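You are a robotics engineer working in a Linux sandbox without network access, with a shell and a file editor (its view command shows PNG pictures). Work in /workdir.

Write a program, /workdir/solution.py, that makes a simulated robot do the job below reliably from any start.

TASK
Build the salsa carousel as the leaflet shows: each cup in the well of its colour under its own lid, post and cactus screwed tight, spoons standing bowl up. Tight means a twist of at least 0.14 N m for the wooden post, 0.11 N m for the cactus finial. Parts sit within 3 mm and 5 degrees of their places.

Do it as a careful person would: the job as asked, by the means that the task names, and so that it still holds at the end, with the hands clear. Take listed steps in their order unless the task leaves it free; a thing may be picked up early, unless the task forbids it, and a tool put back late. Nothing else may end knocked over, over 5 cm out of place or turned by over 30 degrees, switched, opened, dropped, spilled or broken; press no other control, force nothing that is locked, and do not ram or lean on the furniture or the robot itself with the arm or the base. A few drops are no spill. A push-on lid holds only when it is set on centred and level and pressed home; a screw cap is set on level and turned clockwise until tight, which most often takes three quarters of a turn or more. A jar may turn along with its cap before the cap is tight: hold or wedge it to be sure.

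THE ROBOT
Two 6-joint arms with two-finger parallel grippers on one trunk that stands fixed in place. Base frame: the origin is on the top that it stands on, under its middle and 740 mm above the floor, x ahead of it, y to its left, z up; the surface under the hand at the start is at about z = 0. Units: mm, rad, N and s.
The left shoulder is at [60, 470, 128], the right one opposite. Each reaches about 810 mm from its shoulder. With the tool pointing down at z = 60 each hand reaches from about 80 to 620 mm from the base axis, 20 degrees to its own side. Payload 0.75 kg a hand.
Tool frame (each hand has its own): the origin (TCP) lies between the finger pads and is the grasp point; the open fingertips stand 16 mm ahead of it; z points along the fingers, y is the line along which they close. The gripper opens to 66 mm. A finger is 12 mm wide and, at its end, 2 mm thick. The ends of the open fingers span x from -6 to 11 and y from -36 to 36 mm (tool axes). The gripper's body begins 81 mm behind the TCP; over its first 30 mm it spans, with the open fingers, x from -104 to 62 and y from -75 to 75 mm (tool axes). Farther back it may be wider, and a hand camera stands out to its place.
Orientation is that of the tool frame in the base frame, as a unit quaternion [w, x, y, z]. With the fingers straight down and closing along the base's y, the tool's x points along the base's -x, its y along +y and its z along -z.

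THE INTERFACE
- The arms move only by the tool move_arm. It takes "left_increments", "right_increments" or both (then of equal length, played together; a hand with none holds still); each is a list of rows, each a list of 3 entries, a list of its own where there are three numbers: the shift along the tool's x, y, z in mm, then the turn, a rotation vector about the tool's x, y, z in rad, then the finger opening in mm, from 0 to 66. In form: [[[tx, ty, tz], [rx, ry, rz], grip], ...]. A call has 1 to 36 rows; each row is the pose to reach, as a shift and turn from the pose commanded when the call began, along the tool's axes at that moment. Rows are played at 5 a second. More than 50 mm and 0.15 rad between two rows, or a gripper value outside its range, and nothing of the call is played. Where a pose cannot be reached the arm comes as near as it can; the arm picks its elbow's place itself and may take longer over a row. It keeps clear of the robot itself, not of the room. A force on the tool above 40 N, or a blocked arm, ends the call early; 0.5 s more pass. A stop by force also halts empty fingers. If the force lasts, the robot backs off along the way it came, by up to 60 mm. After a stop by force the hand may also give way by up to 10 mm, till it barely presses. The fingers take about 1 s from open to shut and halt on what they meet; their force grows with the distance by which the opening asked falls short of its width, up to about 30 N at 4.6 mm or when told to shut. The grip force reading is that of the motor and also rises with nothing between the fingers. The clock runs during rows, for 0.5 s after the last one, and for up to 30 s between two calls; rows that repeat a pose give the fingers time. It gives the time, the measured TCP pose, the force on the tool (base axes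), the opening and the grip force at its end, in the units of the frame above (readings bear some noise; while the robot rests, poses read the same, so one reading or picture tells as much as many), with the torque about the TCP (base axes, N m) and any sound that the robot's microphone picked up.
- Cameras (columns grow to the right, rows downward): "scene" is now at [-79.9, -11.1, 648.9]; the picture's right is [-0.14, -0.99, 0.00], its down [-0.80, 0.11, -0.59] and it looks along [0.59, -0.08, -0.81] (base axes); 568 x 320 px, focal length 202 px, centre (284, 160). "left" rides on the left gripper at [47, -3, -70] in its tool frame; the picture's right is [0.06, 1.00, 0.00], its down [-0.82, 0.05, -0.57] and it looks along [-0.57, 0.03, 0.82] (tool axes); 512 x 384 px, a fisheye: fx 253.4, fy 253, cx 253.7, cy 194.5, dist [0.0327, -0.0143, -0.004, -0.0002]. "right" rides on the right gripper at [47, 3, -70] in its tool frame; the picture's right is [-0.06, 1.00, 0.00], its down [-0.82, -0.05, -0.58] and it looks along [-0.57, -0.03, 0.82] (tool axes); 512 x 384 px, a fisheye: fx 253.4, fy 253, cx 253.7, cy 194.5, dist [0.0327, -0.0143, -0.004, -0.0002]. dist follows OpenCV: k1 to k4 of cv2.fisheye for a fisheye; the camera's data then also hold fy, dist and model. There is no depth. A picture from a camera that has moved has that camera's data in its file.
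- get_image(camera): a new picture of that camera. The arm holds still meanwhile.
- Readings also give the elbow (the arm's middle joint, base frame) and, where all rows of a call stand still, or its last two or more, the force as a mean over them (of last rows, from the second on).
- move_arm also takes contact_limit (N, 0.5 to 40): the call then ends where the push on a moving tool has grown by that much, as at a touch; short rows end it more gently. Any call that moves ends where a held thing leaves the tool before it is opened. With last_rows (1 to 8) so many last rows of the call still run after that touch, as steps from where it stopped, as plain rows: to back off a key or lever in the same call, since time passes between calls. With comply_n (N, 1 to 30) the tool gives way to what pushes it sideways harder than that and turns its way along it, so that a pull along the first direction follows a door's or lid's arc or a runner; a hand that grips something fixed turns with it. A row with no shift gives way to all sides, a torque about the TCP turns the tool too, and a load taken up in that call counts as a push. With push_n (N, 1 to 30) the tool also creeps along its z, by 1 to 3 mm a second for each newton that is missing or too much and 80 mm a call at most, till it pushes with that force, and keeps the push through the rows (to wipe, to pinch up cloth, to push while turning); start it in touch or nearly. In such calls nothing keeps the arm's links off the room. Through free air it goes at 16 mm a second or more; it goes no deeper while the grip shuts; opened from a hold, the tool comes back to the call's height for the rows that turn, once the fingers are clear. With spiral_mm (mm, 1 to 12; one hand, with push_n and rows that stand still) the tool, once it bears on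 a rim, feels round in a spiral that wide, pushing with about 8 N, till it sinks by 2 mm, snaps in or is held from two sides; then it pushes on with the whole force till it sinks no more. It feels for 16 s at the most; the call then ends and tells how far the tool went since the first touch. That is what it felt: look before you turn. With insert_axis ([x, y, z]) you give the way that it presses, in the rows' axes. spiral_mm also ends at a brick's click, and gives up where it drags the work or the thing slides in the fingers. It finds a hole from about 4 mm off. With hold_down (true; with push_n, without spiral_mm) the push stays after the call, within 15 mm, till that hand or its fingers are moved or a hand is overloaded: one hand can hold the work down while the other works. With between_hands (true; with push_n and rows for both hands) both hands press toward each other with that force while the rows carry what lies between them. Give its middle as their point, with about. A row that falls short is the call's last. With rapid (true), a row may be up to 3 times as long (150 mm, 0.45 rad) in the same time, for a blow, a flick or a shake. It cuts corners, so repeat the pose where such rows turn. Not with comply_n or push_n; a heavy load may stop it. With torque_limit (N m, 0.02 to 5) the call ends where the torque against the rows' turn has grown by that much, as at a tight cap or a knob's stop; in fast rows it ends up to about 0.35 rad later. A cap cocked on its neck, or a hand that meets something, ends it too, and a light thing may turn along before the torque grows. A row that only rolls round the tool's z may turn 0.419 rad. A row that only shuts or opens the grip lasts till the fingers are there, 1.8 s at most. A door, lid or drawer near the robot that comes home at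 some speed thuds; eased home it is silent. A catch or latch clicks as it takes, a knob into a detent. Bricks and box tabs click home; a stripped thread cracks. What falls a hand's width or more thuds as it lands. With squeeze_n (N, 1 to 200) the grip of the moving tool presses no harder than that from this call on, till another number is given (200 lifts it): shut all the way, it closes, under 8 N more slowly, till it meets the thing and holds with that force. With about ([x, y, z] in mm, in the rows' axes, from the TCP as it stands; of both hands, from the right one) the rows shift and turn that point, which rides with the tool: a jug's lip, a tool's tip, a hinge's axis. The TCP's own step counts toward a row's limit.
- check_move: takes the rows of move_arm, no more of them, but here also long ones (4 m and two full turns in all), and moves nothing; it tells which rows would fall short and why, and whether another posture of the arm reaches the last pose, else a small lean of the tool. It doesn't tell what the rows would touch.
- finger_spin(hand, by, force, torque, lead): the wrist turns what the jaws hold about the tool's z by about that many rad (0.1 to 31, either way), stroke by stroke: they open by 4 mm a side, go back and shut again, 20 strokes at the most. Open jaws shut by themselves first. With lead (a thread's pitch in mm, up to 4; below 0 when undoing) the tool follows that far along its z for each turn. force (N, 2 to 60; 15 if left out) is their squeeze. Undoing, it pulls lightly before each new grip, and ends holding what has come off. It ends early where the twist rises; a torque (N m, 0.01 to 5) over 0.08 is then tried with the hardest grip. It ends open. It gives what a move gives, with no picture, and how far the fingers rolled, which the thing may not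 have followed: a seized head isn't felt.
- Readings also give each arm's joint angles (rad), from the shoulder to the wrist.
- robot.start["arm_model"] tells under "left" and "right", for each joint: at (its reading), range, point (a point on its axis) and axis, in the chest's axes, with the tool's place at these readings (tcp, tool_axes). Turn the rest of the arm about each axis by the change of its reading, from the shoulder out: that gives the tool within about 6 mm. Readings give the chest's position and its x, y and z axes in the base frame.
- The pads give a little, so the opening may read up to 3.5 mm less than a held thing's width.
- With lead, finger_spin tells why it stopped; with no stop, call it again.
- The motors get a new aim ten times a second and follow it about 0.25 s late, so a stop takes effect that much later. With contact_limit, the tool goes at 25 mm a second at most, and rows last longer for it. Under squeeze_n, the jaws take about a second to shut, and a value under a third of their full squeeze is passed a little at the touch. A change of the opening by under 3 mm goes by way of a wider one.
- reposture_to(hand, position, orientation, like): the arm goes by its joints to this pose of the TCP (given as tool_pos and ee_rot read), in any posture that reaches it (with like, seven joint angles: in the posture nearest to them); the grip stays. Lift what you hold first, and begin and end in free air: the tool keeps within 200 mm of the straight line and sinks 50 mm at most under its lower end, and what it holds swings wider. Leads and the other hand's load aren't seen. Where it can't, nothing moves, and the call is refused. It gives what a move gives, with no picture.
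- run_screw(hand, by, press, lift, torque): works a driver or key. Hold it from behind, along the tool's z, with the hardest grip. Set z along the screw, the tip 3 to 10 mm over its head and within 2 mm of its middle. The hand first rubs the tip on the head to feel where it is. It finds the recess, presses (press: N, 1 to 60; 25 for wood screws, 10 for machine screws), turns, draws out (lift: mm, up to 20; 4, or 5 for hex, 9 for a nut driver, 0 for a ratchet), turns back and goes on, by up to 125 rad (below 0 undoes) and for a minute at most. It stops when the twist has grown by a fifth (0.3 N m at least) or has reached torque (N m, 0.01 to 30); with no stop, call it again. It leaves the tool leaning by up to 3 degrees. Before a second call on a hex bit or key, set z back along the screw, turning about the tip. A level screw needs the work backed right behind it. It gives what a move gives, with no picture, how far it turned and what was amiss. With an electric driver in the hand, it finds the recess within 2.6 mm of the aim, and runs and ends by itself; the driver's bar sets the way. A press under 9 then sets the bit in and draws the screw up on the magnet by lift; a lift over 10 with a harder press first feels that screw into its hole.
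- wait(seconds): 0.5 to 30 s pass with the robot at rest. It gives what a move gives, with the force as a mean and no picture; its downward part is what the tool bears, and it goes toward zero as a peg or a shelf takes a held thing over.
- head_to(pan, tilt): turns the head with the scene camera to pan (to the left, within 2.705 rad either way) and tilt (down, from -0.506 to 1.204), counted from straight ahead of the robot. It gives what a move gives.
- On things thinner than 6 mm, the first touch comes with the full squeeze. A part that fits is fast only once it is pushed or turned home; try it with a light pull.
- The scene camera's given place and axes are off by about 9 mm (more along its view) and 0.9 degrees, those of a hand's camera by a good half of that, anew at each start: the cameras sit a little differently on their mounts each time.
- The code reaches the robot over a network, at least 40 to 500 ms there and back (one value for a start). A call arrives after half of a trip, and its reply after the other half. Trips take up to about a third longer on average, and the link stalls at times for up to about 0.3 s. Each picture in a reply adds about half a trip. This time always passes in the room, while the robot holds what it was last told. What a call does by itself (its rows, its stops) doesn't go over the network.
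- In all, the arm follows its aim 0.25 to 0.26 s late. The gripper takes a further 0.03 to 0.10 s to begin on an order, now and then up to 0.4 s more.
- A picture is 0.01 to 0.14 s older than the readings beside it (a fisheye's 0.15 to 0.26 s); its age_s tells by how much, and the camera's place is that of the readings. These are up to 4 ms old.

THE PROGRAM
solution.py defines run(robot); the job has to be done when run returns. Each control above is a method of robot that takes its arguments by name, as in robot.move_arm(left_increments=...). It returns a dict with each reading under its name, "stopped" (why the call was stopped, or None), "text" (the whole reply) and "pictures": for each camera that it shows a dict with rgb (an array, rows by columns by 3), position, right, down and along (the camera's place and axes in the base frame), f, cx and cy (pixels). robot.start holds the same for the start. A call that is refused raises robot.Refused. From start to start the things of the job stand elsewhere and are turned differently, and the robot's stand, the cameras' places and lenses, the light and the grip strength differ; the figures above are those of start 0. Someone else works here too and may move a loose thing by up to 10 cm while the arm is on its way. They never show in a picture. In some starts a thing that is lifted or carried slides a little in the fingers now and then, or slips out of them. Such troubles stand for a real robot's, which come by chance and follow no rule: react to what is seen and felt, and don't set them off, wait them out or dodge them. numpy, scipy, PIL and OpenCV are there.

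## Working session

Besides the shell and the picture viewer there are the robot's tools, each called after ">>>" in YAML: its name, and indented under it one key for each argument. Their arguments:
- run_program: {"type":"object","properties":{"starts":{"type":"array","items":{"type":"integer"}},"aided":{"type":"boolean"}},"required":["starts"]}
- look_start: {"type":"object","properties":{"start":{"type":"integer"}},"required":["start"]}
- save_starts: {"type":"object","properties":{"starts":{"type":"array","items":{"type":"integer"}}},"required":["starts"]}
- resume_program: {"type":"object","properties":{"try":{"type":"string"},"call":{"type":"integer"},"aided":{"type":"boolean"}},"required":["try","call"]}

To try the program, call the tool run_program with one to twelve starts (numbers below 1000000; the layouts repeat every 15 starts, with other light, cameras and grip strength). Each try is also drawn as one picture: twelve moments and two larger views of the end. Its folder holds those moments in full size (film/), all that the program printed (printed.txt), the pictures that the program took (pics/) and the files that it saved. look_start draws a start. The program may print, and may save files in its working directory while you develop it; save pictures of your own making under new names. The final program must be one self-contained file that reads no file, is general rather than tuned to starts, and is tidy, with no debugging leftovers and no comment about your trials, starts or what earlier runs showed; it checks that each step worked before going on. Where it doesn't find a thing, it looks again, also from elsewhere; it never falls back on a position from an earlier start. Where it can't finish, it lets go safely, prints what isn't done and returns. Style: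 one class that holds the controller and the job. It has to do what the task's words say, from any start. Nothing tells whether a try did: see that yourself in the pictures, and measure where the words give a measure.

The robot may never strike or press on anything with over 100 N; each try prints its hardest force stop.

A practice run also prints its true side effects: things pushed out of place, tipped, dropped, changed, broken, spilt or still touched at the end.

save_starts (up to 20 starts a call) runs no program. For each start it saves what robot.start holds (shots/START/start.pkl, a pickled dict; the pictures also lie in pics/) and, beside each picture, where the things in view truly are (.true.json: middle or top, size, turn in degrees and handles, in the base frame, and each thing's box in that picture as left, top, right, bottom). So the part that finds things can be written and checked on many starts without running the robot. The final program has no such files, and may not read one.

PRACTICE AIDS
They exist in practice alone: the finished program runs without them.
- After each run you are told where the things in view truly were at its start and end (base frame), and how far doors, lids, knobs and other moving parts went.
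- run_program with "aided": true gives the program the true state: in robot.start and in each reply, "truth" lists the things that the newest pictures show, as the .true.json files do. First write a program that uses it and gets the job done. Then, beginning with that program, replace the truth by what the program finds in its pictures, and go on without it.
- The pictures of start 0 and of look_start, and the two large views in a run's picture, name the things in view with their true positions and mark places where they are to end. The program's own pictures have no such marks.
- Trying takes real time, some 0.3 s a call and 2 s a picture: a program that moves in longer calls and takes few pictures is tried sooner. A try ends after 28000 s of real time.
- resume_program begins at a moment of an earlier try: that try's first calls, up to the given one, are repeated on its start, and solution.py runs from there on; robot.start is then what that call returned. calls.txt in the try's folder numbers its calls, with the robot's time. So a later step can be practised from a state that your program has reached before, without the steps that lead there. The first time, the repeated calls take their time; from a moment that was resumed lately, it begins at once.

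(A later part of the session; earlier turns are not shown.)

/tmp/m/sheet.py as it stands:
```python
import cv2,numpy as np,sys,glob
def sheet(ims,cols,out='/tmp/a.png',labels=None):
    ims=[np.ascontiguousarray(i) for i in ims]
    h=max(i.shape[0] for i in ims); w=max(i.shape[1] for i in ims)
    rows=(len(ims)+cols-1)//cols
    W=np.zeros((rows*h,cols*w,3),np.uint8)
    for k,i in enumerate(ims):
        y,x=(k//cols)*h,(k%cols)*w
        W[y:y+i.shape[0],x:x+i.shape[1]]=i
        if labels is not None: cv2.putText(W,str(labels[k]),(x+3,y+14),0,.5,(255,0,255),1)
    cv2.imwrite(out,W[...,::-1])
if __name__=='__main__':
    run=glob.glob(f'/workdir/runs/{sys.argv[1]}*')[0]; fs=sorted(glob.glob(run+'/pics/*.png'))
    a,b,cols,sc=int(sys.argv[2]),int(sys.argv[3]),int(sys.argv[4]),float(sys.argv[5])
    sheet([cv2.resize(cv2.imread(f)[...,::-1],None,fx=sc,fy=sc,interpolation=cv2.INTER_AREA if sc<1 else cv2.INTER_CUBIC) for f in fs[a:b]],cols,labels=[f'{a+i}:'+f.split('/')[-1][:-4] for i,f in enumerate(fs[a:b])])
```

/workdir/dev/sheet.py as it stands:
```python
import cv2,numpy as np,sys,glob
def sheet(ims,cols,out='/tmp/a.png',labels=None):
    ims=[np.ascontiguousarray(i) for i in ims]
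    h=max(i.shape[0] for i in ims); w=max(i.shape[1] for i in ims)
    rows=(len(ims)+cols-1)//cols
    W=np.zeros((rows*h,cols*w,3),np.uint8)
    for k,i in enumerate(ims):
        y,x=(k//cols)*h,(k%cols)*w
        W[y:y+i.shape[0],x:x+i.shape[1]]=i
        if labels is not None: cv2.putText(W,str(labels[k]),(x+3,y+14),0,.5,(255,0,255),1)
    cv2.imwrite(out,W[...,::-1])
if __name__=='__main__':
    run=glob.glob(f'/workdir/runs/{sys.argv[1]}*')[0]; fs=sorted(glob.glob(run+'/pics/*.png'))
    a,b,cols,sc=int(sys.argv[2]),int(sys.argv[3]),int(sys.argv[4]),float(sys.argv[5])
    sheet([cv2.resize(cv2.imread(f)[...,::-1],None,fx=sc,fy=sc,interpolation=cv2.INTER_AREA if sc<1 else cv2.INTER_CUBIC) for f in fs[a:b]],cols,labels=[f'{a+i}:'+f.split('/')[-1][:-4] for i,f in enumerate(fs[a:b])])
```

>>> run_program:
  starts: [88,89,90,91,92,93,94,95,96,97,100,101]
  aided: true

```text
start 88: the program ran to its end; ended at 1510 s after 590 calls; force stops 0; side effects: none; picture: runs/021_start88/film.png
truly, at the start (base frame, mm): carousel foot middle [147.0, 132.0, 39.0], turned 118.0 degrees; glide ring middle [560.0, 341.0, 4.0], turned -49.0 degrees; brass collar middle [397.0, 590.0, 4.0], turned 17.0 degrees; wooden turntable middle [270.0, 422.0, 17.0], turned -173.0 degrees; red salsa cup middle [310.0, 55.0, 23.0], turned -92.0 degrees; red cup lid middle [171.0, -309.0, 14.0], turned -88.0 degrees; yellow salsa cup middle [60.0, -318.0, 23.0], turned -146.0 degrees; yellow cup lid middle [355.0, -430.0, 14.0], turned 59.0 degrees; blue salsa cup middle [205.0, -467.0, 23.0], turned 169.0 degrees; blue cup lid middle [180.0, -42.0, 14.0], turned 60.0 degrees; green salsa cup middle [271.0, -292.0, 23.0], turned -83.0 degrees; green cup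 lid middle [493.0, -260.0, 14.0], turned 106.0 degrees; salsa spoon middle [384.0, -125.0, 66.0], turned -101.0 degrees; salsa spoon middle [375.0, -174.0, 66.0], turned -101.0 degrees; salsa spoon middle [365.0, -223.0, 66.0], turned -101.0 degrees; salsa spoon middle [356.0, -272.0, 66.0], turned -101.0 degrees
truly, at the end (base frame, mm): brass collar middle [135.0, 139.0, 60.0], turned -34.0 degrees; wooden turntable middle [135.0, 139.0, 39.0], turned -154.0 degrees; red salsa cup middle [73.0, 162.0, 55.0], turned -22.0 degrees; red cup lid middle [73.0, 163.0, 86.0], turned 148.0 degrees; yellow salsa cup middle [112.0, 76.0, 55.0], turned -24.0 degrees; yellow cup lid middle [113.0, 76.0, 86.0], turned 129.0 degrees; blue salsa cup middle [198.0, 116.0, 55.0], turned -167.0 degrees; blue cup lid middle [198.0, 115.0, 86.0], turned 52.0 degrees; green salsa cup middle [158.0, 202.0, 55.0], turned 89.0 degrees; green cup lid middle [159.0, 202.0, 86.0], turned 101.0 degrees; salsa spoon middle [384.0, -125.0, 66.0], turned -101.0 degrees; salsa spoon middle [375.0, -174.0, 66.0], turned -101.0 degrees; salsa spoon middle [365.0, -223.0, 66.0], turned -101.0 degrees; salsa spoon middle [356.0, -272.0, 66.0], turned -101.0 degrees; wooden post middle [135.0, 139.0, 107.0], turned -126.0 degrees; cactus finial middle [217.0, 154.0, 67.0], turned 116.0 degrees
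Setback: the right arm was stopped: stopped in row 9 (right hand): the held thing left the tool; the commanded pose is now the measured one.
Setback: the fingers did not close on the cactus.
Setback: the cactus does not show where it was.
Setback: the fingers did not close on the cactus.
Setback: the cactus does not show where it was.
Setback: the left arm was stopped: stopped in row 7 (left hand): the held thing left the tool; the commanded pose is now the measured one.
Setback: the left arm was stopped: stopped in row 5 (left hand): the held thing left the tool; the commanded pose is now the measured one.
Setback: the cactus does not show where it was.
File "solution.py", line 2144, in logged
    if s.setbacks >= 7: raise KeyError('dev: enough setbacks')
                        ^^^^^^^^^^^^^^^^^^^^^^^^^^^^^^^^^^^^^^
KeyError: 'dev: enough setbacks'

start 89: the program ran to its end; ended at 2334 s after 843 calls; force stops 0; side effects: none; picture: runs/021_start89/film.png
truly, at the start (base frame, mm): carousel foot middle [294.0, 37.0, 39.0], turned 125.0 degrees; glide ring middle [439.0, 223.0, 4.0], turned -5.0 degrees; brass collar middle [182.0, 466.0, 4.0], turned 90.0 degrees; wooden turntable middle [256.0, 299.0, 17.0], turned 112.0 degrees; red salsa cup middle [88.0, -178.0, 23.0], turned -90.0 degrees; red cup lid middle [521.0, -242.0, 14.0], turned 52.0 degrees; yellow salsa cup middle [92.0, -59.0, 23.0], turned -63.0 degrees; yellow cup lid middle [334.0, -348.0, 14.0], turned -87.0 degrees; blue salsa cup middle [132.0, -328.0, 23.0], turned 47.0 degrees; blue cup lid middle [95.0, 78.0, 14.0], turned 163.0 degrees; green salsa cup middle [322.0, -110.0, 23.0], turned -5.0 degrees; green cup lid middle [297.0, -218.0, 14.0], turned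 18.0 degrees; salsa spoon middle [420.0, -129.0, 66.0], turned -88.0 degrees; salsa spoon middle [422.0, -179.0, 66.0], turned -88.0 degrees; salsa spoon middle [423.0, -229.0, 66.0], turned -88.0 degrees; salsa spoon middle [425.0, -279.0, 66.0], turned -88.0 degrees
truly, at the end (base frame, mm): brass collar middle [293.0, 36.0, 60.0], turned 36.0 degrees; wooden turntable middle [293.0, 36.0, 39.0], turned 155.0 degrees; red salsa cup middle [271.0, 100.0, 55.0], turned 20.0 degrees; red cup lid middle [271.0, 101.0, 86.0], turned 56.0 degrees; yellow salsa cup middle [230.0, 14.0, 55.0], turned -24.0 degrees; yellow cup lid middle [230.0, 15.0, 86.0], turned 23.0 degrees; blue salsa cup middle [314.0, -27.0, 55.0], turned 81.0 degrees; blue cup lid middle [313.0, -26.0, 86.0], turned -102.0 degrees; green salsa cup middle [356.0, 58.0, 55.0], turned 58.0 degrees; green cup lid middle [357.0, 57.0, 86.0], turned -36.0 degrees; salsa spoon middle [214.0, 73.0, 90.0], turned -114.0 degrees; salsa spoon middle [330.0, 114.0, 90.0], turned -27.0 degrees; salsa spoon middle [256.0, -42.0, 90.0], turned -25.0 degrees; salsa spoon middle [371.0, -1.0, 90.0], turned -115.0 degrees; wooden post middle [292.0, 37.0, 107.0], turned 33.0 degrees; cactus finial middle [292.0, 37.0, 171.0], turned 121.0 degrees
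Setback: the right arm was stopped: stopped in row 12 (right hand): the held thing left the tool; the commanded pose is now the measured one.
The carousel is built.

start 90: the program ran to its end; ended at 2172 s after 798 calls; force stops 0; side effects: none; picture: runs/021_start90/film.png
truly, at the start (base frame, mm): carousel foot middle [268.0, 40.0, 39.0], turned 97.0 degrees; glide ring middle [393.0, 264.0, 4.0], turned -158.0 degrees; brass collar middle [331.0, 478.0, 4.0], turned -169.0 degrees; wooden turntable middle [172.0, 283.0, 17.0], turned 99.0 degrees; red salsa cup middle [95.0, -81.0, 23.0], turned 25.0 degrees; red cup lid middle [517.0, -318.0, 14.0], turned -129.0 degrees; yellow salsa cup middle [422.0, 46.0, 23.0], turned 105.0 degrees; yellow cup lid middle [131.0, -278.0, 14.0], turned -2.0 degrees; blue salsa cup middle [39.0, -251.0, 23.0], turned 28.0 degrees; blue cup lid middle [202.0, -159.0, 14.0], turned 60.0 degrees; green salsa cup middle [308.0, -225.0, 23.0], turned -127.0 degrees; green cup lid middle [246.0, -326.0, 14.0], turned -134.0 degrees; salsa spoon middle [441.0, -53.0, 66.0], turned -104.0 degrees; salsa spoon middle [429.0, -101.0, 66.0], turned -104.0 degrees; salsa spoon middle [416.0, -150.0, 66.0], turned -104.0 degrees; salsa spoon middle [404.0, -198.0, 66.0], turned -104.0 degrees
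truly, at the end (base frame, mm): brass collar middle [267.0, 40.0, 60.0], turned -162.0 degrees; wooden turntable middle [267.0, 40.0, 39.0], turned 171.0 degrees; red salsa cup middle [227.0, 95.0, 55.0], turned 77.0 degrees; red cup lid middle [227.0, 94.0, 86.0], turned -3.0 degrees; yellow salsa cup middle [211.0, 1.0, 55.0], turned 111.0 degrees; yellow cup lid middle [210.0, 2.0, 86.0], turned -42.0 degrees; blue salsa cup middle [305.0, -15.0, 55.0], turned 64.0 degrees; blue cup lid middle [304.0, -15.0, 86.0], turned 126.0 degrees; green salsa cup middle [322.0, 78.0, 55.0], turned -62.0 degrees; green cup lid middle [321.0, 78.0, 86.0], turned -144.0 degrees; salsa spoon middle [182.0, 54.0, 90.0], turned -99.0 degrees; salsa spoon middle [281.0, 125.0, 90.0], turned -7.0 degrees; salsa spoon middle [252.0, -45.0, 90.0], turned -11.0 degrees; salsa spoon middle [352.0, 26.0, 90.0], turned -99.0 degrees; wooden post middle [267.0, 41.0, 107.0], turned 37.0 degrees; cactus finial middle [267.0, 41.0, 171.0], turned 145.0 degrees
The carousel is built.

start 91: the program ran to its end; ended at 1990 s after 829 calls; force stops 0; side effects: none; picture: runs/021_start91/film.png
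truly, at the start (base frame, mm): carousel foot middle [331.0, 73.0, 39.0], turned 169.0 degrees; glide ring middle [339.0, 501.0, 4.0], turned 4.0 degrees; brass collar middle [147.0, 114.0, 4.0], turned 0.0 degrees; wooden turntable middle [284.0, 300.0, 17.0], turned -76.0 degrees; red salsa cup middle [272.0, -307.0, 23.0], turned -168.0 degrees; red cup lid middle [333.0, -187.0, 14.0], turned 33.0 degrees; yellow salsa cup middle [139.0, -59.0, 23.0], turned -171.0 degrees; yellow cup lid middle [263.0, -458.0, 14.0], turned -168.0 degrees; blue salsa cup middle [168.0, -364.0, 23.0], turned 0.0 degrees; blue cup lid middle [312.0, -63.0, 14.0], turned -102.0 degrees; green salsa cup middle [34.0, -228.0, 23.0], turned -99.0 degrees; green cup lid middle [373.0, -401.0, 14.0], turned 157.0 degrees; salsa spoon middle [426.0, -91.0, 66.0], turned -80.0 degrees; salsa spoon middle [435.0, -140.0, 66.0], turned -80.0 degrees; salsa spoon middle [443.0, -189.0, 66.0], turned -80.0 degrees; salsa spoon middle [452.0, -238.0, 66.0], turned -80.0 degrees
truly, at the end (base frame, mm): brass collar middle [331.0, 73.0, 60.0], turned 178.0 degrees; wooden turntable middle [331.0, 73.0, 39.0], turned 50.0 degrees; red salsa cup middle [398.0, 80.0, 55.0], turned 140.0 degrees; red cup lid middle [397.0, 81.0, 86.0], turned -95.0 degrees; yellow salsa cup middle [324.0, 140.0, 55.0], turned 15.0 degrees; yellow cup lid middle [323.0, 139.0, 86.0], turned -41.0 degrees; blue salsa cup middle [264.0, 66.0, 55.0], turned -9.0 degrees; blue cup lid middle [265.0, 65.0, 86.0], turned 84.0 degrees; green salsa cup middle [338.0, 7.0, 55.0], turned 134.0 degrees; green cup lid middle [339.0, 8.0, 86.0], turned 166.0 degrees; salsa spoon middle [397.0, 17.0, 90.0], turned 48.0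 degrees; salsa spoon middle [276.0, 7.0, 90.0], turned 140.0 degrees; salsa spoon middle [265.0, 128.0, 90.0], turned -128.0 degrees; salsa spoon middle [386.0, 140.0, 90.0], turned 139.0 degrees; wooden post middle [331.0, 73.0, 107.0], turned -28.0 degrees; cactus finial middle [331.0, 73.0, 171.0], turned -54.0 degrees
Setback: the blue lid does not show where it was.
The carousel is built.

start 92: the program ran to its end; ended at 1773 s after 725 calls; force stops 0; side effects: none; picture: runs/021_start92/film.png
truly, at the start (base frame, mm): carousel foot middle [260.0, 58.0, 39.0], turned -175.0 degrees; glide ring middle [427.0, 167.0, 4.0], turned 9.0 degrees; brass collar middle [364.0, 461.0, 4.0], turned -101.0 degrees; wooden turntable middle [245.0, 272.0, 17.0], turned 85.0 degrees; red salsa cup middle [117.0, -318.0, 23.0], turned 85.0 degrees; red cup lid middle [313.0, -311.0, 14.0], turned -122.0 degrees; yellow salsa cup middle [209.0, -178.0, 23.0], turned -19.0 degrees; yellow cup lid middle [46.0, -141.0, 14.0], turned 80.0 degrees; blue salsa cup middle [343.0, -454.0, 23.0], turned 13.0 degrees; blue cup lid middle [433.0, -30.0, 14.0], turned -167.0 degrees; green salsa cup middle [210.0, -338.0, 23.0], turned 33.0 degrees; green cup lid middle [111.0, 39.0, 14.0], turned 3.0 degrees; salsa spoon middle [435.0, -118.0, 66.0], turned -96.0 degrees; salsa spoon middle [430.0, -168.0, 66.0], turned -96.0 degrees; salsa spoon middle [424.0, -218.0, 66.0], turned -96.0 degrees; salsa spoon middle [419.0, -268.0, 66.0], turned -96.0 degrees
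truly, at the end (base frame, mm): brass collar middle [254.0, 59.0, 60.0], turned -167.0 degrees; wooden turntable middle [254.0, 59.0, 39.0], turned 70.0 degrees; red salsa cup middle [316.0, 88.0, 55.0], turned -26.0 degrees; red cup lid middle [316.0, 88.0, 86.0], turned -158.0 degrees; yellow salsa cup middle [227.0, 121.0, 55.0], turned -24.0 degrees; yellow cup lid middle [227.0, 120.0, 86.0], turned 75.0 degrees; blue salsa cup middle [193.0, 30.0, 55.0], turned 83.0 degrees; blue cup lid middle [194.0, 30.0, 86.0], turned 157.0 degrees; green salsa cup middle [282.0, -2.0, 55.0], turned 118.0 degrees; green cup lid middle [282.0, -2.0, 86.0], turned -32.0 degrees; salsa spoon middle [284.0, 139.0, 90.0], turned 160.0 degrees; salsa spoon middle [173.0, 89.0, 90.0], turned -108.0 degrees; salsa spoon middle [334.0, 30.0, 90.0], turned -111.0 degrees; salsa spoon middle [224.0, -21.0, 90.0], turned -20.0 degrees; wooden post middle [254.0, 59.0, 107.0], turned -36.0 degrees; cactus finial middle [254.0, 59.0, 171.0], turned 13.0 degrees
Setback: the right arm finds no clear way.
The carousel is built.

start 93: the program ran to its end; ended at 1666 s after 681 calls; force stops 0; side effects: none; picture: runs/021_start93/film.png
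truly, at the start (base frame, mm): carousel foot middle [180.0, 29.0, 39.0], turned -80.0 degrees; glide ring middle [308.0, 205.0, 4.0], turned 100.0 degrees; brass collar middle [233.0, 362.0, 4.0], turned -147.0 degrees; wooden turntable middle [42.0, 251.0, 17.0], turned -82.0 degrees; red salsa cup middle [468.0, -318.0, 23.0], turned 94.0 degrees; red cup lid middle [252.0, -200.0, 14.0], turned 72.0 degrees; yellow salsa cup middle [316.0, -93.0, 23.0], turned -4.0 degrees; yellow cup lid middle [201.0, -306.0, 14.0], turned 65.0 degrees; blue salsa cup middle [91.0, -110.0, 23.0], turned 130.0 degrees; blue cup lid middle [322.0, 11.0, 14.0], turned 38.0 degrees; green salsa cup middle [240.0, -434.0, 23.0], turned 7.0 degrees; green cup lid middle [95.0, -330.0, 14.0], turned 151.0 degrees; salsa spoon middle [395.0, -122.0, 66.0], turned -91.0 degrees; salsa spoon middle [395.0, -172.0, 66.0], turned -91.0 degrees; salsa spoon middle [394.0, -222.0, 66.0], turned -91.0 degrees; salsa spoon middle [393.0, -272.0, 66.0], turned -91.0 degrees
truly, at the end (base frame, mm): brass collar middle [180.0, 29.0, 60.0], turned 172.0 degrees; wooden turntable middle [180.0, 29.0, 39.0], turned -76.0 degrees; red salsa cup middle [147.0, -28.0, 55.0], turned -162.0 degrees; red cup lid middle [147.0, -27.0, 86.0], turned 70.0 degrees; yellow salsa cup middle [237.0, -4.0, 55.0], turned -141.0 degrees; yellow cup lid middle [238.0, -4.0, 86.0], turned 35.0 degrees; blue salsa cup middle [213.0, 87.0, 55.0], turned 129.0 degrees; blue cup lid middle [213.0, 87.0, 86.0], turned -8.0 degrees; green salsa cup middle [122.0, 64.0, 55.0], turned 13.0 degrees; green cup lid middle [121.0, 64.0, 86.0], turned 60.0 degrees; salsa spoon middle [158.0, 113.0, 90.0], turned -164.0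 degrees; salsa spoon middle [263.0, 51.0, 90.0], turned -74.0 degrees; salsa spoon middle [97.0, 8.0, 90.0], turned -76.0 degrees; salsa spoon middle [201.0, -54.0, 90.0], turned -165.0 degrees; wooden post middle [180.0, 29.0, 107.0], turned 73.0 degrees; cactus finial middle [180.0, 29.0, 171.0], turned 119.0 degrees
Setback: the right arm was stopped: stopped in row 9 (right hand): the held thing left the tool; the commanded pose is now the measured one.
The carousel is built.

start 94: the program ran to its end; ended at 2062 s after 755 calls; force stops 0; side effects: none; picture: runs/021_start94/film.png
truly, at the start (base frame, mm): carousel foot middle [409.0, 6.0, 39.0], turned -170.0 degrees; glide ring middle [267.0, 403.0, 4.0], turned -63.0 degrees; brass collar middle [312.0, 262.0, 4.0], turned -152.0 degrees; wooden turntable middle [124.0, 206.0, 17.0], turned -108.0 degrees; red salsa cup middle [204.0, -430.0, 23.0], turned 175.0 degrees; red cup lid middle [247.0, -106.0, 14.0], turned 117.0 degrees; yellow salsa cup middle [228.0, 6.0, 23.0], turned -141.0 degrees; yellow cup lid middle [322.0, -495.0, 14.0], turned -77.0 degrees; blue salsa cup middle [480.0, -382.0, 23.0], turned 23.0 degrees; blue cup lid middle [290.0, -254.0, 14.0], turned -171.0 degrees; green salsa cup middle [187.0, -214.0, 23.0], turned -169.0 degrees; green cup lid middle [119.0, -80.0, 14.0], turned 79.0 degrees; salsa spoon middle [375.0, -179.0, 66.0], turned -82.0 degrees; salsa spoon middle [382.0, -229.0, 66.0], turned -82.0 degrees; salsa spoon middle [389.0, -278.0, 66.0], turned -82.0 degrees; salsa spoon middle [396.0, -328.0, 66.0], turned -82.0 degrees
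truly, at the end (base frame, mm): brass collar middle [373.0, 53.0, 60.0], turned 42.0 degrees; wooden turntable middle [373.0, 54.0, 39.0], turned 123.0 degrees; red salsa cup middle [385.0, 119.0, 55.0], turned -165.0 degrees; red cup lid middle [384.0, 119.0, 86.0], turned -27.0 degrees; yellow salsa cup middle [307.0, 66.0, 55.0], turned 87.0 degrees; yellow cup lid middle [307.0, 65.0, 86.0], turned 32.0 degrees; blue salsa cup middle [360.0, -12.0, 55.0], turned 162.0 degrees; blue cup lid middle [361.0, -12.0, 86.0], turned 150.0 degrees; green salsa cup middle [438.0, 41.0, 55.0], turned -87.0 degrees; green cup lid middle [438.0, 42.0, 86.0], turned -35.0 degrees; salsa spoon middle [420.0, -19.0, 90.0], turned 32.0 degrees; salsa spoon middle [301.0, 6.0, 90.0], turned 122.0 degrees; salsa spoon middle [444.0, 101.0, 90.0], turned 121.0 degrees; salsa spoon middle [325.0, 126.0, 90.0], turned 33.0 degrees; wooden post middle [372.0, 53.0, 107.0], turned -170.0 degrees; cactus finial middle [372.0, 53.0, 171.0], turned -138.0 degrees
The carousel is built.

start 95: the program ran to its end; ended at 1903 s after 736 calls; force stops 0; side effects: none; picture: runs/021_start95/film.png
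truly, at the start (base frame, mm): carousel foot middle [310.0, 28.0, 39.0], turned -89.0 degrees; glide ring middle [399.0, 318.0, 4.0], turned -144.0 degrees; brass collar middle [254.0, 422.0, 4.0], turned -113.0 degrees; wooden turntable middle [126.0, 255.0, 17.0], turned 162.0 degrees; red salsa cup middle [235.0, -340.0, 23.0], turned 157.0 degrees; red cup lid middle [506.0, -357.0, 14.0], turned 151.0 degrees; yellow salsa cup middle [139.0, 36.0, 23.0], turned -120.0 degrees; yellow cup lid middle [23.0, -260.0, 14.0], turned 168.0 degrees; blue salsa cup middle [399.0, -438.0, 23.0], turned -165.0 degrees; blue cup lid middle [446.0, 56.0, 14.0], turned 81.0 degrees; green salsa cup middle [158.0, -114.0, 23.0], turned 77.0 degrees; green cup lid middle [200.0, -254.0, 14.0], turned -165.0 degrees; salsa spoon middle [344.0, -163.0, 66.0], turned -75.0 degrees; salsa spoon middle [357.0, -212.0, 66.0], turned -75.0 degrees; salsa spoon middle [370.0, -260.0, 66.0], turned -75.0 degrees; salsa spoon middle [382.0, -308.0, 66.0], turned -75.0 degrees
truly, at the end (base frame, mm): brass collar middle [309.0, 29.0, 60.0], turned 72.0 degrees; wooden turntable middle [309.0, 29.0, 39.0], turned 80.0 degrees; red salsa cup middle [364.0, 67.0, 55.0], turned -107.0 degrees; red cup lid middle [364.0, 68.0, 86.0], turned 112.0 degrees; yellow salsa cup middle [270.0, 84.0, 55.0], turned 141.0 degrees; yellow cup lid middle [270.0, 84.0, 86.0], turned 69.0 degrees; blue salsa cup middle [254.0, -9.0, 55.0], turned -176.0 degrees; blue cup lid middle [253.0, -9.0, 86.0], turned 86.0 degrees; green salsa cup middle [348.0, -25.0, 55.0], turned -7.0 degrees; green cup lid middle [348.0, -24.0, 86.0], turned -85.0 degrees; salsa spoon middle [394.0, 14.0, 90.0], turned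 -100.0 degrees; salsa spoon middle [323.0, 114.0, 90.0], turned 171.0 degrees; salsa spoon middle [293.0, -56.0, 90.0], turned 171.0 degrees; salsa spoon middle [224.0, 44.0, 90.0], turned 78.0 degrees; wooden post middle [309.0, 29.0, 107.0], turned -36.0 degrees; cactus finial middle [309.0, 29.0, 171.0], turned -170.0 degrees
The carousel is built.

start 96: the program ran to its end; ended at 1948 s after 768 calls; force stops 0; side effects: none; picture: runs/021_start96/film.png
truly, at the start (base frame, mm): carousel foot middle [387.0, 79.0, 39.0], turned -76.0 degrees; glide ring middle [244.0, 109.0, 4.0], turned 115.0 degrees; brass collar middle [324.0, 536.0, 4.0], turned -66.0 degrees; wooden turntable middle [282.0, 326.0, 17.0], turned -60.0 degrees; red salsa cup middle [51.0, -203.0, 23.0], turned 18.0 degrees; red cup lid middle [139.0, 89.0, 14.0], turned 141.0 degrees; yellow salsa cup middle [246.0, -26.0, 23.0], turned -50.0 degrees; yellow cup lid middle [167.0, -317.0, 14.0], turned -103.0 degrees; blue salsa cup middle [521.0, -217.0, 23.0], turned -99.0 degrees; blue cup lid middle [239.0, -184.0, 14.0], turned 30.0 degrees; green salsa cup middle [322.0, -437.0, 23.0], turned -34.0 degrees; green cup lid middle [365.0, -79.0, 14.0], turned -167.0 degrees; salsa spoon middle [376.0, -179.0, 66.0], turned -100.0 degrees; salsa spoon middle [367.0, -229.0, 66.0], turned -100.0 degrees; salsa spoon middle [359.0, -278.0, 66.0], turned -100.0 degrees; salsa spoon middle [351.0, -327.0, 66.0], turned -100.0 degrees
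truly, at the end (base frame, mm): brass collar middle [386.0, 80.0, 60.0], turned -56.0 degrees; wooden turntable middle [386.0, 80.0, 39.0], turned 54.0 degrees; red salsa cup middle [452.0, 91.0, 55.0], turned 46.0 degrees; red cup lid middle [451.0, 92.0, 86.0], turned 32.0 degrees; yellow salsa cup middle [375.0, 147.0, 55.0], turned 110.0 degrees; yellow cup lid middle [374.0, 148.0, 86.0], turned 12.0 degrees; blue salsa cup middle [320.0, 69.0, 55.0], turned 149.0 degrees; blue cup lid middle [319.0, 69.0, 86.0], turned -111.0 degrees; green salsa cup middle [397.0, 14.0, 55.0], turned 69.0 degrees; green cup lid middle [397.0, 15.0, 86.0], turned 86.0 degrees; salsa spoon middle [456.0, 29.0, 90.0], turned -128.0 degrees; salsa spoon middle [335.0, 10.0, 90.0], turned 144.0 degrees; salsa spoon middle [436.0, 150.0, 90.0], turned 144.0 degrees; salsa spoon middle [316.0, 131.0, 90.0], turned 54.0 degrees; wooden post middle [386.0, 79.0, 107.0], turned -146.0 degrees; cactus finial middle [386.0, 79.0, 171.0], turned 31.0 degrees
The carousel is built.

start 97: the program ran to its end; ended at 2073 s after 804 calls; force stops 0; side effects: none; picture: runs/021_start97/film.png
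truly, at the start (base frame, mm): carousel foot middle [295.0, 60.0, 39.0], turned -90.0 degrees; glide ring middle [264.0, 550.0, 4.0], turned -117.0 degrees; brass collar middle [515.0, 483.0, 4.0], turned -11.0 degrees; wooden turntable middle [252.0, 318.0, 17.0], turned 16.0 degrees; red salsa cup middle [122.0, 59.0, 23.0], turned 151.0 degrees; red cup lid middle [430.0, -10.0, 14.0], turned 134.0 degrees; yellow salsa cup middle [306.0, -414.0, 23.0], turned 84.0 degrees; yellow cup lid middle [64.0, -145.0, 14.0], turned 19.0 degrees; blue salsa cup middle [24.0, -281.0, 23.0], turned 94.0 degrees; blue cup lid middle [345.0, -69.0, 14.0], turned 94.0 degrees; green salsa cup middle [242.0, -327.0, 23.0], turned 71.0 degrees; green cup lid middle [237.0, -181.0, 14.0], turned 59.0 degrees; salsa spoon middle [362.0, -160.0, 66.0], turned -85.0 degrees; salsa spoon middle [367.0, -210.0, 66.0], turned -85.0 degrees; salsa spoon middle [371.0, -260.0, 66.0], turned -85.0 degrees; salsa spoon middle [376.0, -309.0, 66.0], turned -85.0 degrees
truly, at the end (base frame, mm): brass collar middle [295.0, 60.0, 60.0], turned 93.0 degrees; wooden turntable middle [295.0, 60.0, 39.0], turned 168.0 degrees; red salsa cup middle [259.0, 117.0, 55.0], turned -13.0 degrees; red cup lid middle [260.0, 117.0, 86.0], turned -75.0 degrees; yellow salsa cup middle [238.0, 24.0, 55.0], turned 115.0 degrees; yellow cup lid middle [237.0, 25.0, 86.0], turned 50.0 degrees; blue salsa cup middle [331.0, 3.0, 55.0], turned 82.0 degrees; blue cup lid middle [330.0, 4.0, 86.0], turned 141.0 degrees; green salsa cup middle [352.0, 96.0, 55.0], turned -122.0 degrees; green cup lid middle [353.0, 95.0, 86.0], turned -135.0 degrees; salsa spoon middle [211.0, 78.0, 90.0], turned -102.0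 degrees; salsa spoon middle [313.0, 144.0, 90.0], turned -13.0 degrees; salsa spoon middle [276.0, -24.0, 90.0], turned -14.0 degrees; salsa spoon middle [379.0, 41.0, 90.0], turned -102.0 degrees; wooden post middle [295.0, 60.0, 107.0], turned 64.0 degrees; cactus finial middle [295.0, 60.0, 171.0], turned -50.0 degrees
The carousel is built.

start 100: the program ran to its end; ended at 1837 s after 740 calls; force stops 0; side effects: none; picture: runs/021_start100/film.png
truly, at the start (base frame, mm): carousel foot middle [283.0, -44.0, 39.0], turned -87.0 degrees; glide ring middle [460.0, -31.0, 4.0], turned 175.0 degrees; brass collar middle [396.0, 481.0, 4.0], turned 61.0 degrees; wooden turntable middle [168.0, 191.0, 17.0], turned -24.0 degrees; red salsa cup middle [310.0, -323.0, 23.0], turned -159.0 degrees; red cup lid middle [350.0, -521.0, 14.0], turned 106.0 degrees; yellow salsa cup middle [24.0, -203.0, 23.0], turned 118.0 degrees; yellow cup lid middle [189.0, -556.0, 14.0], turned -82.0 degrees; blue salsa cup middle [146.0, -232.0, 23.0], turned -77.0 degrees; blue cup lid middle [98.0, -4.0, 14.0], turned -107.0 degrees; green salsa cup middle [425.0, -114.0, 23.0], turned -59.0 degrees; green cup lid middle [563.0, -389.0, 14.0], turned -56.0 degrees; salsa spoon middle [427.0, -228.0, 66.0], turned -101.0 degrees; salsa spoon middle [417.0, -277.0, 66.0], turned -101.0 degrees; salsa spoon middle [407.0, -326.0, 66.0], turned -101.0 degrees; salsa spoon middle [397.0, -375.0, 66.0], turned -101.0 degrees
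truly, at the end (base frame, mm): brass collar middle [283.0, -44.0, 60.0], turned -75.0 degrees; wooden turntable middle [283.0, -44.0, 39.0], turned -98.0 degrees; red salsa cup middle [229.0, -84.0, 55.0], turned 27.0 degrees; red cup lid middle [230.0, -83.0, 86.0], turned 113.0 degrees; yellow salsa cup middle [325.0, -97.0, 55.0], turned 3.0 degrees; yellow cup lid middle [326.0, -97.0, 86.0], turned -150.0 degrees; blue salsa cup middle [336.0, -3.0, 55.0], turned -161.0 degrees; blue cup lid middle [335.0, -2.0, 86.0], turned 140.0 degrees; green salsa cup middle [242.0, 9.0, 55.0], turned -82.0 degrees; green cup lid middle [242.0, 8.0, 86.0], turned -64.0 degrees; salsa spoon middle [369.0, -56.0, 90.0], turned 82.0 degrees; salsa spoon middle [295.0, 41.0, 90.0], turned 173.0 degrees; salsa spoon middle [272.0, -130.0, 90.0], turned 172.0 degrees; salsa spoon middle [198.0, -32.0, 90.0], turned 82.0 degrees; wooden post middle [283.0, -45.0, 107.0], turned -9.0 degrees; cactus finial middle [283.0, -45.0, 171.0], turned -40.0 degrees
The carousel is built.

start 101: the program ran to its end; ended at 2037 s after 772 calls; force stops 0; side effects: none; picture: runs/021_start101/film.png
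truly, at the start (base frame, mm): carousel foot middle [380.0, 68.0, 39.0], turned 173.0 degrees; glide ring middle [554.0, 389.0, 4.0], turned 133.0 degrees; brass collar middle [332.0, 408.0, 4.0], turned 55.0 degrees; wooden turntable middle [184.0, 269.0, 17.0], turned -88.0 degrees; red salsa cup middle [219.0, -216.0, 23.0], turned 13.0 degrees; red cup lid middle [19.0, -96.0, 14.0], turned 166.0 degrees; yellow salsa cup middle [112.0, 65.0, 23.0], turned 78.0 degrees; yellow cup lid middle [423.0, -420.0, 14.0], turned 144.0 degrees; blue salsa cup middle [317.0, -175.0, 23.0], turned -48.0 degrees; blue cup lid middle [237.0, -74.0, 14.0], turned -104.0 degrees; green salsa cup middle [96.0, -312.0, 23.0], turned -80.0 degrees; green cup lid middle [286.0, -346.0, 14.0], turned 150.0 degrees; salsa spoon middle [424.0, -99.0, 66.0], turned -97.0 degrees; salsa spoon middle [418.0, -149.0, 66.0], turned -97.0 degrees; salsa spoon middle [412.0, -199.0, 66.0], turned -97.0 degrees; salsa spoon middle [407.0, -248.0, 66.0], turned -97.0 degrees
truly, at the end (base frame, mm): brass collar middle [379.0, 68.0, 60.0], turned -109.0 degrees; wooden turntable middle [379.0, 68.0, 39.0], turned 152.0 degrees; red salsa cup middle [358.0, 131.0, 55.0], turned -119.0 degrees; red cup lid middle [358.0, 130.0, 86.0], turned 19.0 degrees; yellow salsa cup middle [315.0, 47.0, 55.0], turned 7.0 degrees; yellow cup lid middle [315.0, 47.0, 86.0], turned 57.0 degrees; blue salsa cup middle [399.0, 4.0, 55.0], turned -148.0 degrees; blue cup lid middle [400.0, 4.0, 86.0], turned 156.0 degrees; green salsa cup middle [443.0, 89.0, 55.0], turned 0.0 degrees; green cup lid middle [443.0, 89.0, 86.0], turned -26.0 degrees; salsa spoon middle [455.0, 28.0, 90.0], turned -121.0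 degrees; salsa spoon middle [338.0, -8.0, 90.0], turned 153.0 degrees; salsa spoon middle [419.0, 144.0, 90.0], turned 149.0 degrees; salsa spoon middle [303.0, 108.0, 90.0], turned 60.0 degrees; wooden post middle [379.0, 67.0, 107.0], turned -24.0 degrees; cactus finial middle [379.0, 67.0, 171.0], turned -50.0 degrees
The carousel is built.
```

```bash
cd /workdir/runs/021_start88; grep -n "SETBACK\|PLAN cactus\|ASIDE\|RESCUE\|STUD\|SHOVE\|LOSE\|search\|CHECKPOINT\|TEXT" dev.txt | awk -F'[][]' '$2>=330' | cut -c1-230 | head -90; grep -h SETBACK ../021_start9[12]/dev.txt | cut -c1-250
```

```text
528:[427] TEXT move_arm stopped in row 10 (left hand): the torque grew by the amount asked; the commanded pose is now the measured one ['stopped in row 10 (left hand): the torque grew by the amount asked; the commanded pose is now
542:[437] CHECKPOINT left 5 t 1059.5 cpu 201 wall 1633
543:[437] PLAN cactus ('left', 7.1, 60) cpu 0.8
556:[449] SETBACK RuntimeError('the fingers did not close on the cactus') close_on < pick < fit < advance < logged
559:[451] PLAN cactus ('left', 7.5, 60) cpu 0.7
563:[453] SETBACK RuntimeError('the cactus does not show where it was') reach_for < pick < fit < advance < logged
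566:[455] PLAN cactus ('left', 9.1, 60) cpu 1.1
577:[464] SETBACK RuntimeError('the fingers did not close on the cactus') close_on < pick < fit < advance < logged
580:[466] PLAN cactus ('left', 9.2, 75) cpu 0.9
584:[468] SETBACK RuntimeError('the cactus does not show where it was') reach_for < pick < fit < advance < logged
587:[470] LOSE cactus
588:[470] search left cactus True [410.4 586.8  11. ] -0.1
591:[472] PLAN cactus ('left', 9.6, 90) cpu 0.2
609:[490] TEXT move_arm stopped in row 7 (left hand): the held thing left the tool; the commanded pose is now the measured one ['heard: thud', 'stopped in row 7 (left hand): the held thing left the tool; the commanded pose is now 
610:[490] SETBACK RuntimeError('the left arm was stopped: stopped in row 7 (left hand): the held thing left the tool; the commanded pose is now the measured one') play < play < slide < lower < lower < insert
612:[491] LOSE cactus
623:[501] LOSE cactus
625:[503] search left cactus True [324.4 153.6  11. ] -0.1
635:[507] PLAN cactus None cpu 0.1
637:[507] ASIDE cactus
638:[507] PLAN cactus None cpu 0.2
639:[507] SHOVE cactus
643:[511] SHOVED True
646:[513] PLAN cactus ('left', 9.4, 90) cpu 0.2
691:[554] TEXT move_arm stopped in row 5 (left hand): the held thing left the tool; the commanded pose is now the measured one ['stopped in row 5 (left hand): the held thing left the tool; the commanded pose is now the measured on
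692:[554] SETBACK RuntimeError('the left arm was stopped: stopped in row 5 (left hand): the held thing left the tool; the commanded pose is now the measured one') play < play < slide < lower < lower < insert
694:[555] LOSE cactus
705:[566] LOSE cactus
707:[568] search left cactus True [258.4 129.2  11. ] 0.0
716:[576] LOSE cactus
717:[576] STUDY cactus [231.9 144.5  11. ]
726:[584] STUDIED True [222.9 167.   57.5] 32
736:[588] RESCUE cactus True
737:[588] PLAN cactus ('left', 10.6, 12) cpu 0.9
738:[588] RESCUED False
739:[588] PLAN cactus ('left', 9.6, 36) cpu 0.7
743:[590] SETBACK RuntimeError('the cactus does not show where it was') reach_for < pick < fit < advance < logged
[57] SETBACK RuntimeError('the blue lid does not show where it was') reach_for < pick < set_aside < set_aside < clear_site < advance
[190] SETBACK RuntimeError('the right arm finds no clear way') travel < insert < fit < advance < logged
```

View /workdir/runs/021_start88/film.png

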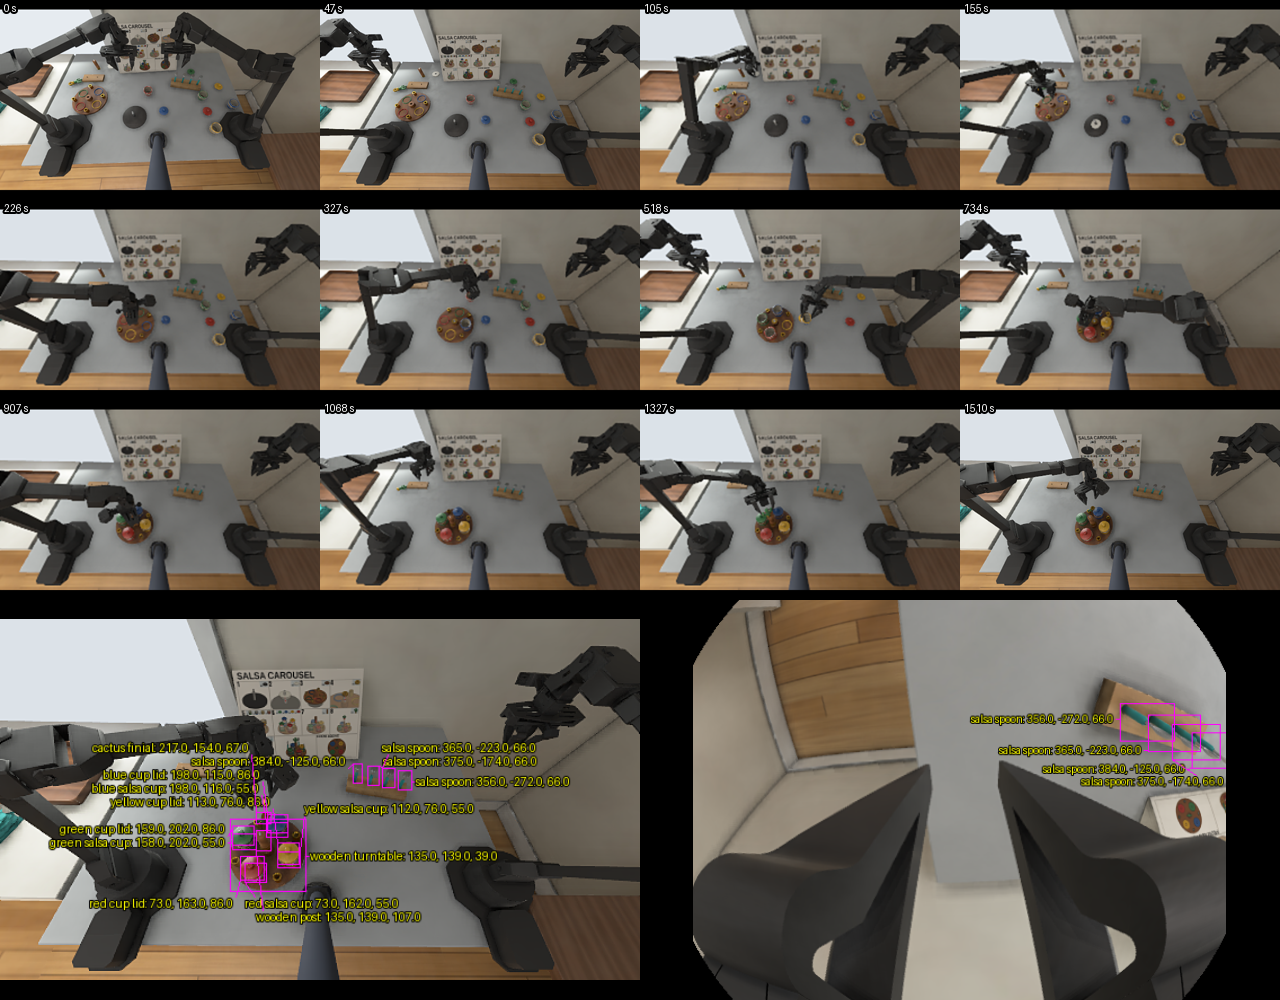

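```bash
cd /workdir/runs/021_start88; awk -F'[][]' '$2>=437 && $2<=492' dev.txt | cut -c1-250; cd /workdir/dev; cat ovs.py | head -20
```

```text
[437]   play l 9 at [128.2  90.3 133.7] miss [ 1.6 -0.3 -0.9  0.5  0.2  0.3] w 61.6 F [-1.  9. -3.] Tz -0.02  j5 -21.3 -21.9
[437] CHECKPOINT left 5 t 1059.5 cpu 201 wall 1633
[437] PLAN cactus ('left', 7.1, 60) cpu 0.8
[437] MAKE ROOM cactus ()
[439]   play l 46 at [432.1 512.1  62.8] miss [-12.8   2.4  -6.5  -1.1   0.8   0.4] w 65.9 F [1.7 0.  3.9] Tz 0.16  j5 138.3 137.9
[440] look left ['cactus'] True peg block:1.00/1.9/0.6 cactus:0.83/1.1/0.6 FAIL:  yaws [108.0, -155.0, None, None]
[441]   play l 4 at [434.  525.1  39.6] miss [ 0.8 -1.1  0.3 -0.2  0.1 -0.1] w 65.9 F [ 2.  -0.5  4.3] Tz 0.15  j5 139.2 138.9
[442] look left ['cactus'] True peg block:1.00/0.4/0.2 cactus:0.83/0.2/0.5 FAIL:  yaws [108.0, -155.0, None, None]
[443]   play l 10 at [427.2 536.6  18.8] miss [ 1.3 -0.7 -0.6  0.2  0.  -0.1] w 65.9 F [ 1.3 -1.4  3.9] Tz 0.16  j5 140.1 139.7
[444]   play l 10 at [425.4 538.3  20.1] miss [-0.5  1.   0.7 -0.  -0.  -0.1] w 65.9 F [ 2.3 -0.3  3.4] Tz 0.18  j5 139.8 139.6
[445]   play l 12 at [426.3 536.9  18.7] miss [ 0.4 -0.4 -0.7 -0.1 -0.2  0.1] w 65.9 F [ 0.9 -0.3  2.6] Tz 0.2  j5 140.1 139.8
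[446] look left ['cactus'] True peg block:1.00/0.1/0.2 cactus:0.78/0.3/0.4 FAIL:  yaws [108.0, -155.0, None, None]
[447]   play l 8 at [426.5 537.9  19.3] miss [ 0.6  0.5 -0.1 -0.   0.2 -0.1] w 65.9 F [ 1.4 -0.3  3.7] Tz 0.13  j5 139.6 139.6
[448] look left ['cactus'] True peg block:1.00/0.1/0.2 cactus:0.82/0.2/0.3 FAIL:  yaws [108.0, -155.0, None, None]
[449]   play l 0 at [425.9 537.9  18.7] miss [-1.4  0.6 -0.4  0.1  0.2 -0.1] w 11.1 F [-0.9 -1.1  4.5] Tz 0.07  j5 139.8 139.6
[449] SETBACK RuntimeError('the fingers did not close on the cactus') close_on < pick < fit < advance < logged
[450]   play l 0 at [421.6 533.4  19.2] miss [-4.3 -4.5  0.5 -0.   0.9  0.6] w 55.6 F [-4.2 -3.9 11. ] Tz 0.25  j5 140.2 139.6
[451]   play l 9 at [445.  512.7  69.5] miss [ 3.7  6.5  0.6  0.2 -1.  -0.3] w 56.9 F [ 0.3  0.2 -6.7] Tz -0.17  j5 138.1 137.6
[451] PLAN cactus ('left', 7.5, 60) cpu 0.7
[451] MAKE ROOM cactus ()
[452]   play l 1 at [443.6 509.6  70.2] miss [-0.6 -0.5  0.6 -0.2  0.1 -0.1] w 65.9 F [12.1 -1.5 -2.6] Tz 0.05  j5 138.1 138.0
[453] look left ['cactus'] False peg block:1.00/0.5/0.6 FAIL:cactus  yaws [108.0, -155.0, None, None]
[453] SETBACK RuntimeError('the cactus does not show where it was') reach_for < pick < fit < advance < logged
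[454]   play l 24 at [415.4 552.3 160.4] miss [-2.7  3.1  1.2  0.1  0.3  0.1] w 65.9 F [9.2 2.1 2. ] Tz 0.04  j5 -12.3 -12.2
[455] look left ['cactus'] True peg block:0.97/0.7/0.3 cactus:0.67/19.2/22.3!582 FAIL:  yaws [108.0, -155.0, None, None]
[455] PLAN cactus ('left', 9.1, 60) cpu 1.1
[455] MAKE ROOM cactus ()
[456]   play l 27 at [446.  519.   69.3] miss [ 2.  -3.5 -2.2 -0.1 -0.5 -0.2] w 65.9 F [-6.6  0.6  1. ] Tz 0.0  j5 149.6 149.5
[457] look left ['cactus'] True peg block:1.00/0.4/0.5 cactus:0.80/3.3/3.9 FAIL:  yaws [108.0, -155.0, None, None]
[458]   play l 5 at [428.2 533.3  43.8] miss [ 0.1 -0.9  0.5  0.1 -0.1 -0.5] w 65.9 F [11.2 -0.4 -2.2] Tz 0.03  j5 149.2 149.0
[459] look left ['cactus'] True peg block:1.00/0.5/0.3 cactus:0.81/0.7/0.8 FAIL:  yaws [108.0, -155.0, None, None]
[460]   play l 10 at [418.8 539.2  20. ] miss [ 0.  -0.5 -2.2 -0.2  0.1  0.1] w 65.9 F [-1.4 -0.4  3.6] Tz 0.02  j5 149.6 149.6
[461]   play l 11 at [419.3 540.9  23.9] miss [ 0.6  1.2  1.6 -0.1 -0.3 -0.1] w 65.9 F [ 2.4 -0.3  3.4] Tz 0.12  j5 149.3 149.6
[462]   play l 12 at [418.4 539.9  22.7] miss [-0.3  0.2  0.3 -0.1  0.4  0.4] w 65.9 F [1.4 1.4 4.5] Tz 0.07  j5 149.7 149.9
[463] look left ['cactus'] True peg block:1.00/0.1/0.2 cactus:0.81/0.7/0.7 FAIL:  yaws [108.0, -155.0, None, None]
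[464]   play l 0 at [417.8 540.2  20.8] miss [-1.3  0.7 -1.6  0.4  0.1 -0. ] w 11.7 F [3.1 0.6 4. ] Tz 0.19  j5 150.1 149.9
[464] SETBACK RuntimeError('the fingers did not close on the cactus') close_on < pick < fit < advance < logged
[465]   play l 0 at [417.8 540.   20.7] miss [-0.1 -0.2 -0.1 -0.1  0.   0.1] w 57.4 F [-2.9  0.5  1.9] Tz -0.04  j5 150.1 149.9
[466]   play l 9 at [442.3 527.7  76.4] miss [ 0.1  1.4  2.7 -0.2 -0.1 -0. ] w 57.4 F [-0.1 -0.5 -5.7] Tz -0.08  j5 148.6 148.7
[466] PLAN cactus ('left', 9.2, 75) cpu 0.9
[466] MAKE ROOM cactus ()
[467]   play l 4 at [427.2 533.7  82.6] miss [ 0.3 -0.3  1.5  0.1 -0.   0.1] w 65.9 F [10.2  0.4 -1.3] Tz 0.02  j5 145.0 144.8
[468] look left ['cactus'] False peg block:1.00/0.5/0.2 FAIL:cactus  yaws [108.0, -155.0, None, None]
[468] SETBACK RuntimeError('the cactus does not show where it was') reach_for < pick < fit < advance < logged
[469]   play l 27 at [405.4 549.1 162.7] miss [-2.4  2.7  1.8 -0.2 -0.2  0.2] w 65.9 F [9.7 1.1 0.5] Tz -0.02  j5 -12.3 -12.0
[470] look left ['cactus'] False peg block:1.00/0.7/0.4 FAIL:cactus  yaws [108.0, -155.0, None, None]
[470] LOSE cactus
[470] search left cactus True [410.4 586.8  11. ] -0.1
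[471]   play l 9 at [470.9 586.2 143.9] miss [-0.8 -1.9 -5.2  0.1  0.4 -0.2] w 65.9 F [-13.   -3.2  -3.2] Tz -0.02  j5 12.6 13.1
[472] look left ['cactus'] True peg block:1.00/1.0/0.3 cactus:0.91/0.8/1.4 FAIL:  yaws [108.0, -155.0, None, None]
[472] PLAN cactus ('left', 9.6, 90) cpu 0.2
[472] MAKE ROOM cactus ()
[473]   play l 18 at [443.8 544.4  81.2] miss [ 4.3 -0.5  4.3  0.1 -0.3  0.2] w 65.9 F [10.9  1.9 -1.4] Tz 0.07  j5 -61.1 -61.0
[474] look left ['cactus'] True peg block:1.00/0.3/0.4 cactus:0.91/1.3/2.5 FAIL:  yaws [108.0, -155.0, None, None]
[475]   play l 6 at [435.5 546.5  41. ] miss [-0.5 -0.5 -0.5  0.   0.1 -0.2] w 65.9 F [ 1.7 -0.7  3.9] Tz 0.03  j5 -59.9 -59.5
[476] look left ['cactus'] True peg block:1.00/0.2/0.3 cactus:0.86/0.4/1.6 FAIL:  yaws [108.0, -155.0, None, None]
[477]   play l 10 at [436.2 547.2  17.6] miss [ 1.1 -2.1 -0.3 -0.3 -0.1 -0.2] w 65.9 F [2.  0.  3.8] Tz 0.08  j5 -59.2 -58.5
[478]   play l 10 at [434.4 550.2  18.3] miss [-0.8  0.9  0.5  0.3 -0.4  0. ] w 65.9 F [ 0.2 -0.1  3.3] Tz 0.07  j5 -58.6 -58.3
[479]   play l 12 at [435.  549.4  17.9] miss [-0.1  0.1  0.  -0.2  0.1 -0. ] w 65.9 F [1.3 0.1 5.1] Tz 0.07  j5 -59.2 -58.6
[480] look left ['cactus'] True peg block:0.99/0.0/0.3 cactus:0.79/0.2/1.5 FAIL:  yaws [108.0, -155.0, None, None]
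[481]   play l 0 at [434.6 549.3  17.5] miss [-0.1  0.2 -0.6 -0.1  0.1 -0.1] w 45.9 F [-0.6 -0.5  4.9] Tz 0.03  j5 -59.2 -58.6
[482]   play l 8 at [435.2 549.4  47.6] miss [ 0.5  0.2  0.   0.1  0.1 -0.2] w 45.9 F [ 1.  -0.5 -7. ] Tz -0.07  j5 -60.0 -59.5
[483] look left ['cactus'] True peg block:1.00/0.2/0.2 cactus:0.83/0.9/1.1 FAIL:  yaws [108.0, -155.0, None, None]
[485]   play l 40 at [146.1 140.8 219.4] miss [-1.4 -2.4  1.7 -0.4 -0.9 -0.8] w 45.9 F [-1.2  1.6  1.1] Tz 0.14  j5 -129.3 -129.1
[486] look left ['cactus', 'turntable'] False cactus:0.89/0.4/0.7 FAIL:  turntable err [2.5 3.5 0.3] tilt 0/0.1 yaws [108.0, -155.0, None, None]
[487]   play l 5 at [146.8 141.3 209.8] miss [-0.9 -1.9  2.3 -0.1 -0.3 -0.2] w 45.9 F [ 0.  -1.4  2.4] Tz -0.17  j5 -130.7 -130.9
[488] look left ['cactus'] True cactus:0.90/0.1/0.3 FAIL:  yaws [108.0, -155.0, None, None]
[489]   play l 6 at [148.1 143.3 197.3] miss [ 0.2  0.2 -1.2  0.3  0.3 -0.2] w 45.8 F [0.4 0.  2.2] Tz 0.02  j5 -132.5 -132.8
[490] TEXT move_arm stopped in row 7 (left hand): the held thing left the tool; the commanded pose is now the measured one ['heard: thud', 'stopped in row 7 (left hand): the held thing left the tool; the commanded pose is now the measured one']
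[490] SETBACK RuntimeError('the left arm was stopped: stopped in row 7 (left hand): the held thing left the tool; the commanded pose is now the measured one') play < play < slide < lower < lower < insert
[491]   play l 0 at [149.4 144.  188.7] miss [ 0.  0.  0.  0.  0. -0.] w 0.5 F [ 0.2 -0.9  0. ] Tz 0.04  j5 -134.5 -134.5
[491] LOSE cactus
[492]   play l 0 at [149.3 144.1 188.7] miss [-0.1  0.1 -0.   0.   0.   0. ] w 57.3 F [ 0.7 -1.7 -1.7] Tz 0.05  j5 -134.5 -134.5
import sys,glob,cv2,os
from sheet import sheet
run=glob.glob(f'/workdir/runs/{sys.argv[1]}')[0]; cols=int(sys.argv[2]); sc=float(sys.argv[3]); ims=[];lab=[]
for n in sys.argv[4:]:
    f=f'{run}/ov/{int(n):04d}.jpg'
    if os.path.exists(f): ims.append(cv2.resize(cv2.imread(f)[...,::-1],None,fx=sc,fy=sc,interpolation=cv2.INTER_AREA)); lab.append(n)
sheet(ims,cols,labels=lab)
```

```bash
cd /workdir/dev; python3 ovs.py 021_start88 3 0.8 442 448 463 480 483 488; ls /workdir/runs/021_start88/pics | head -3
```

```text
000_left.json
000_left.png
000_right.json
```

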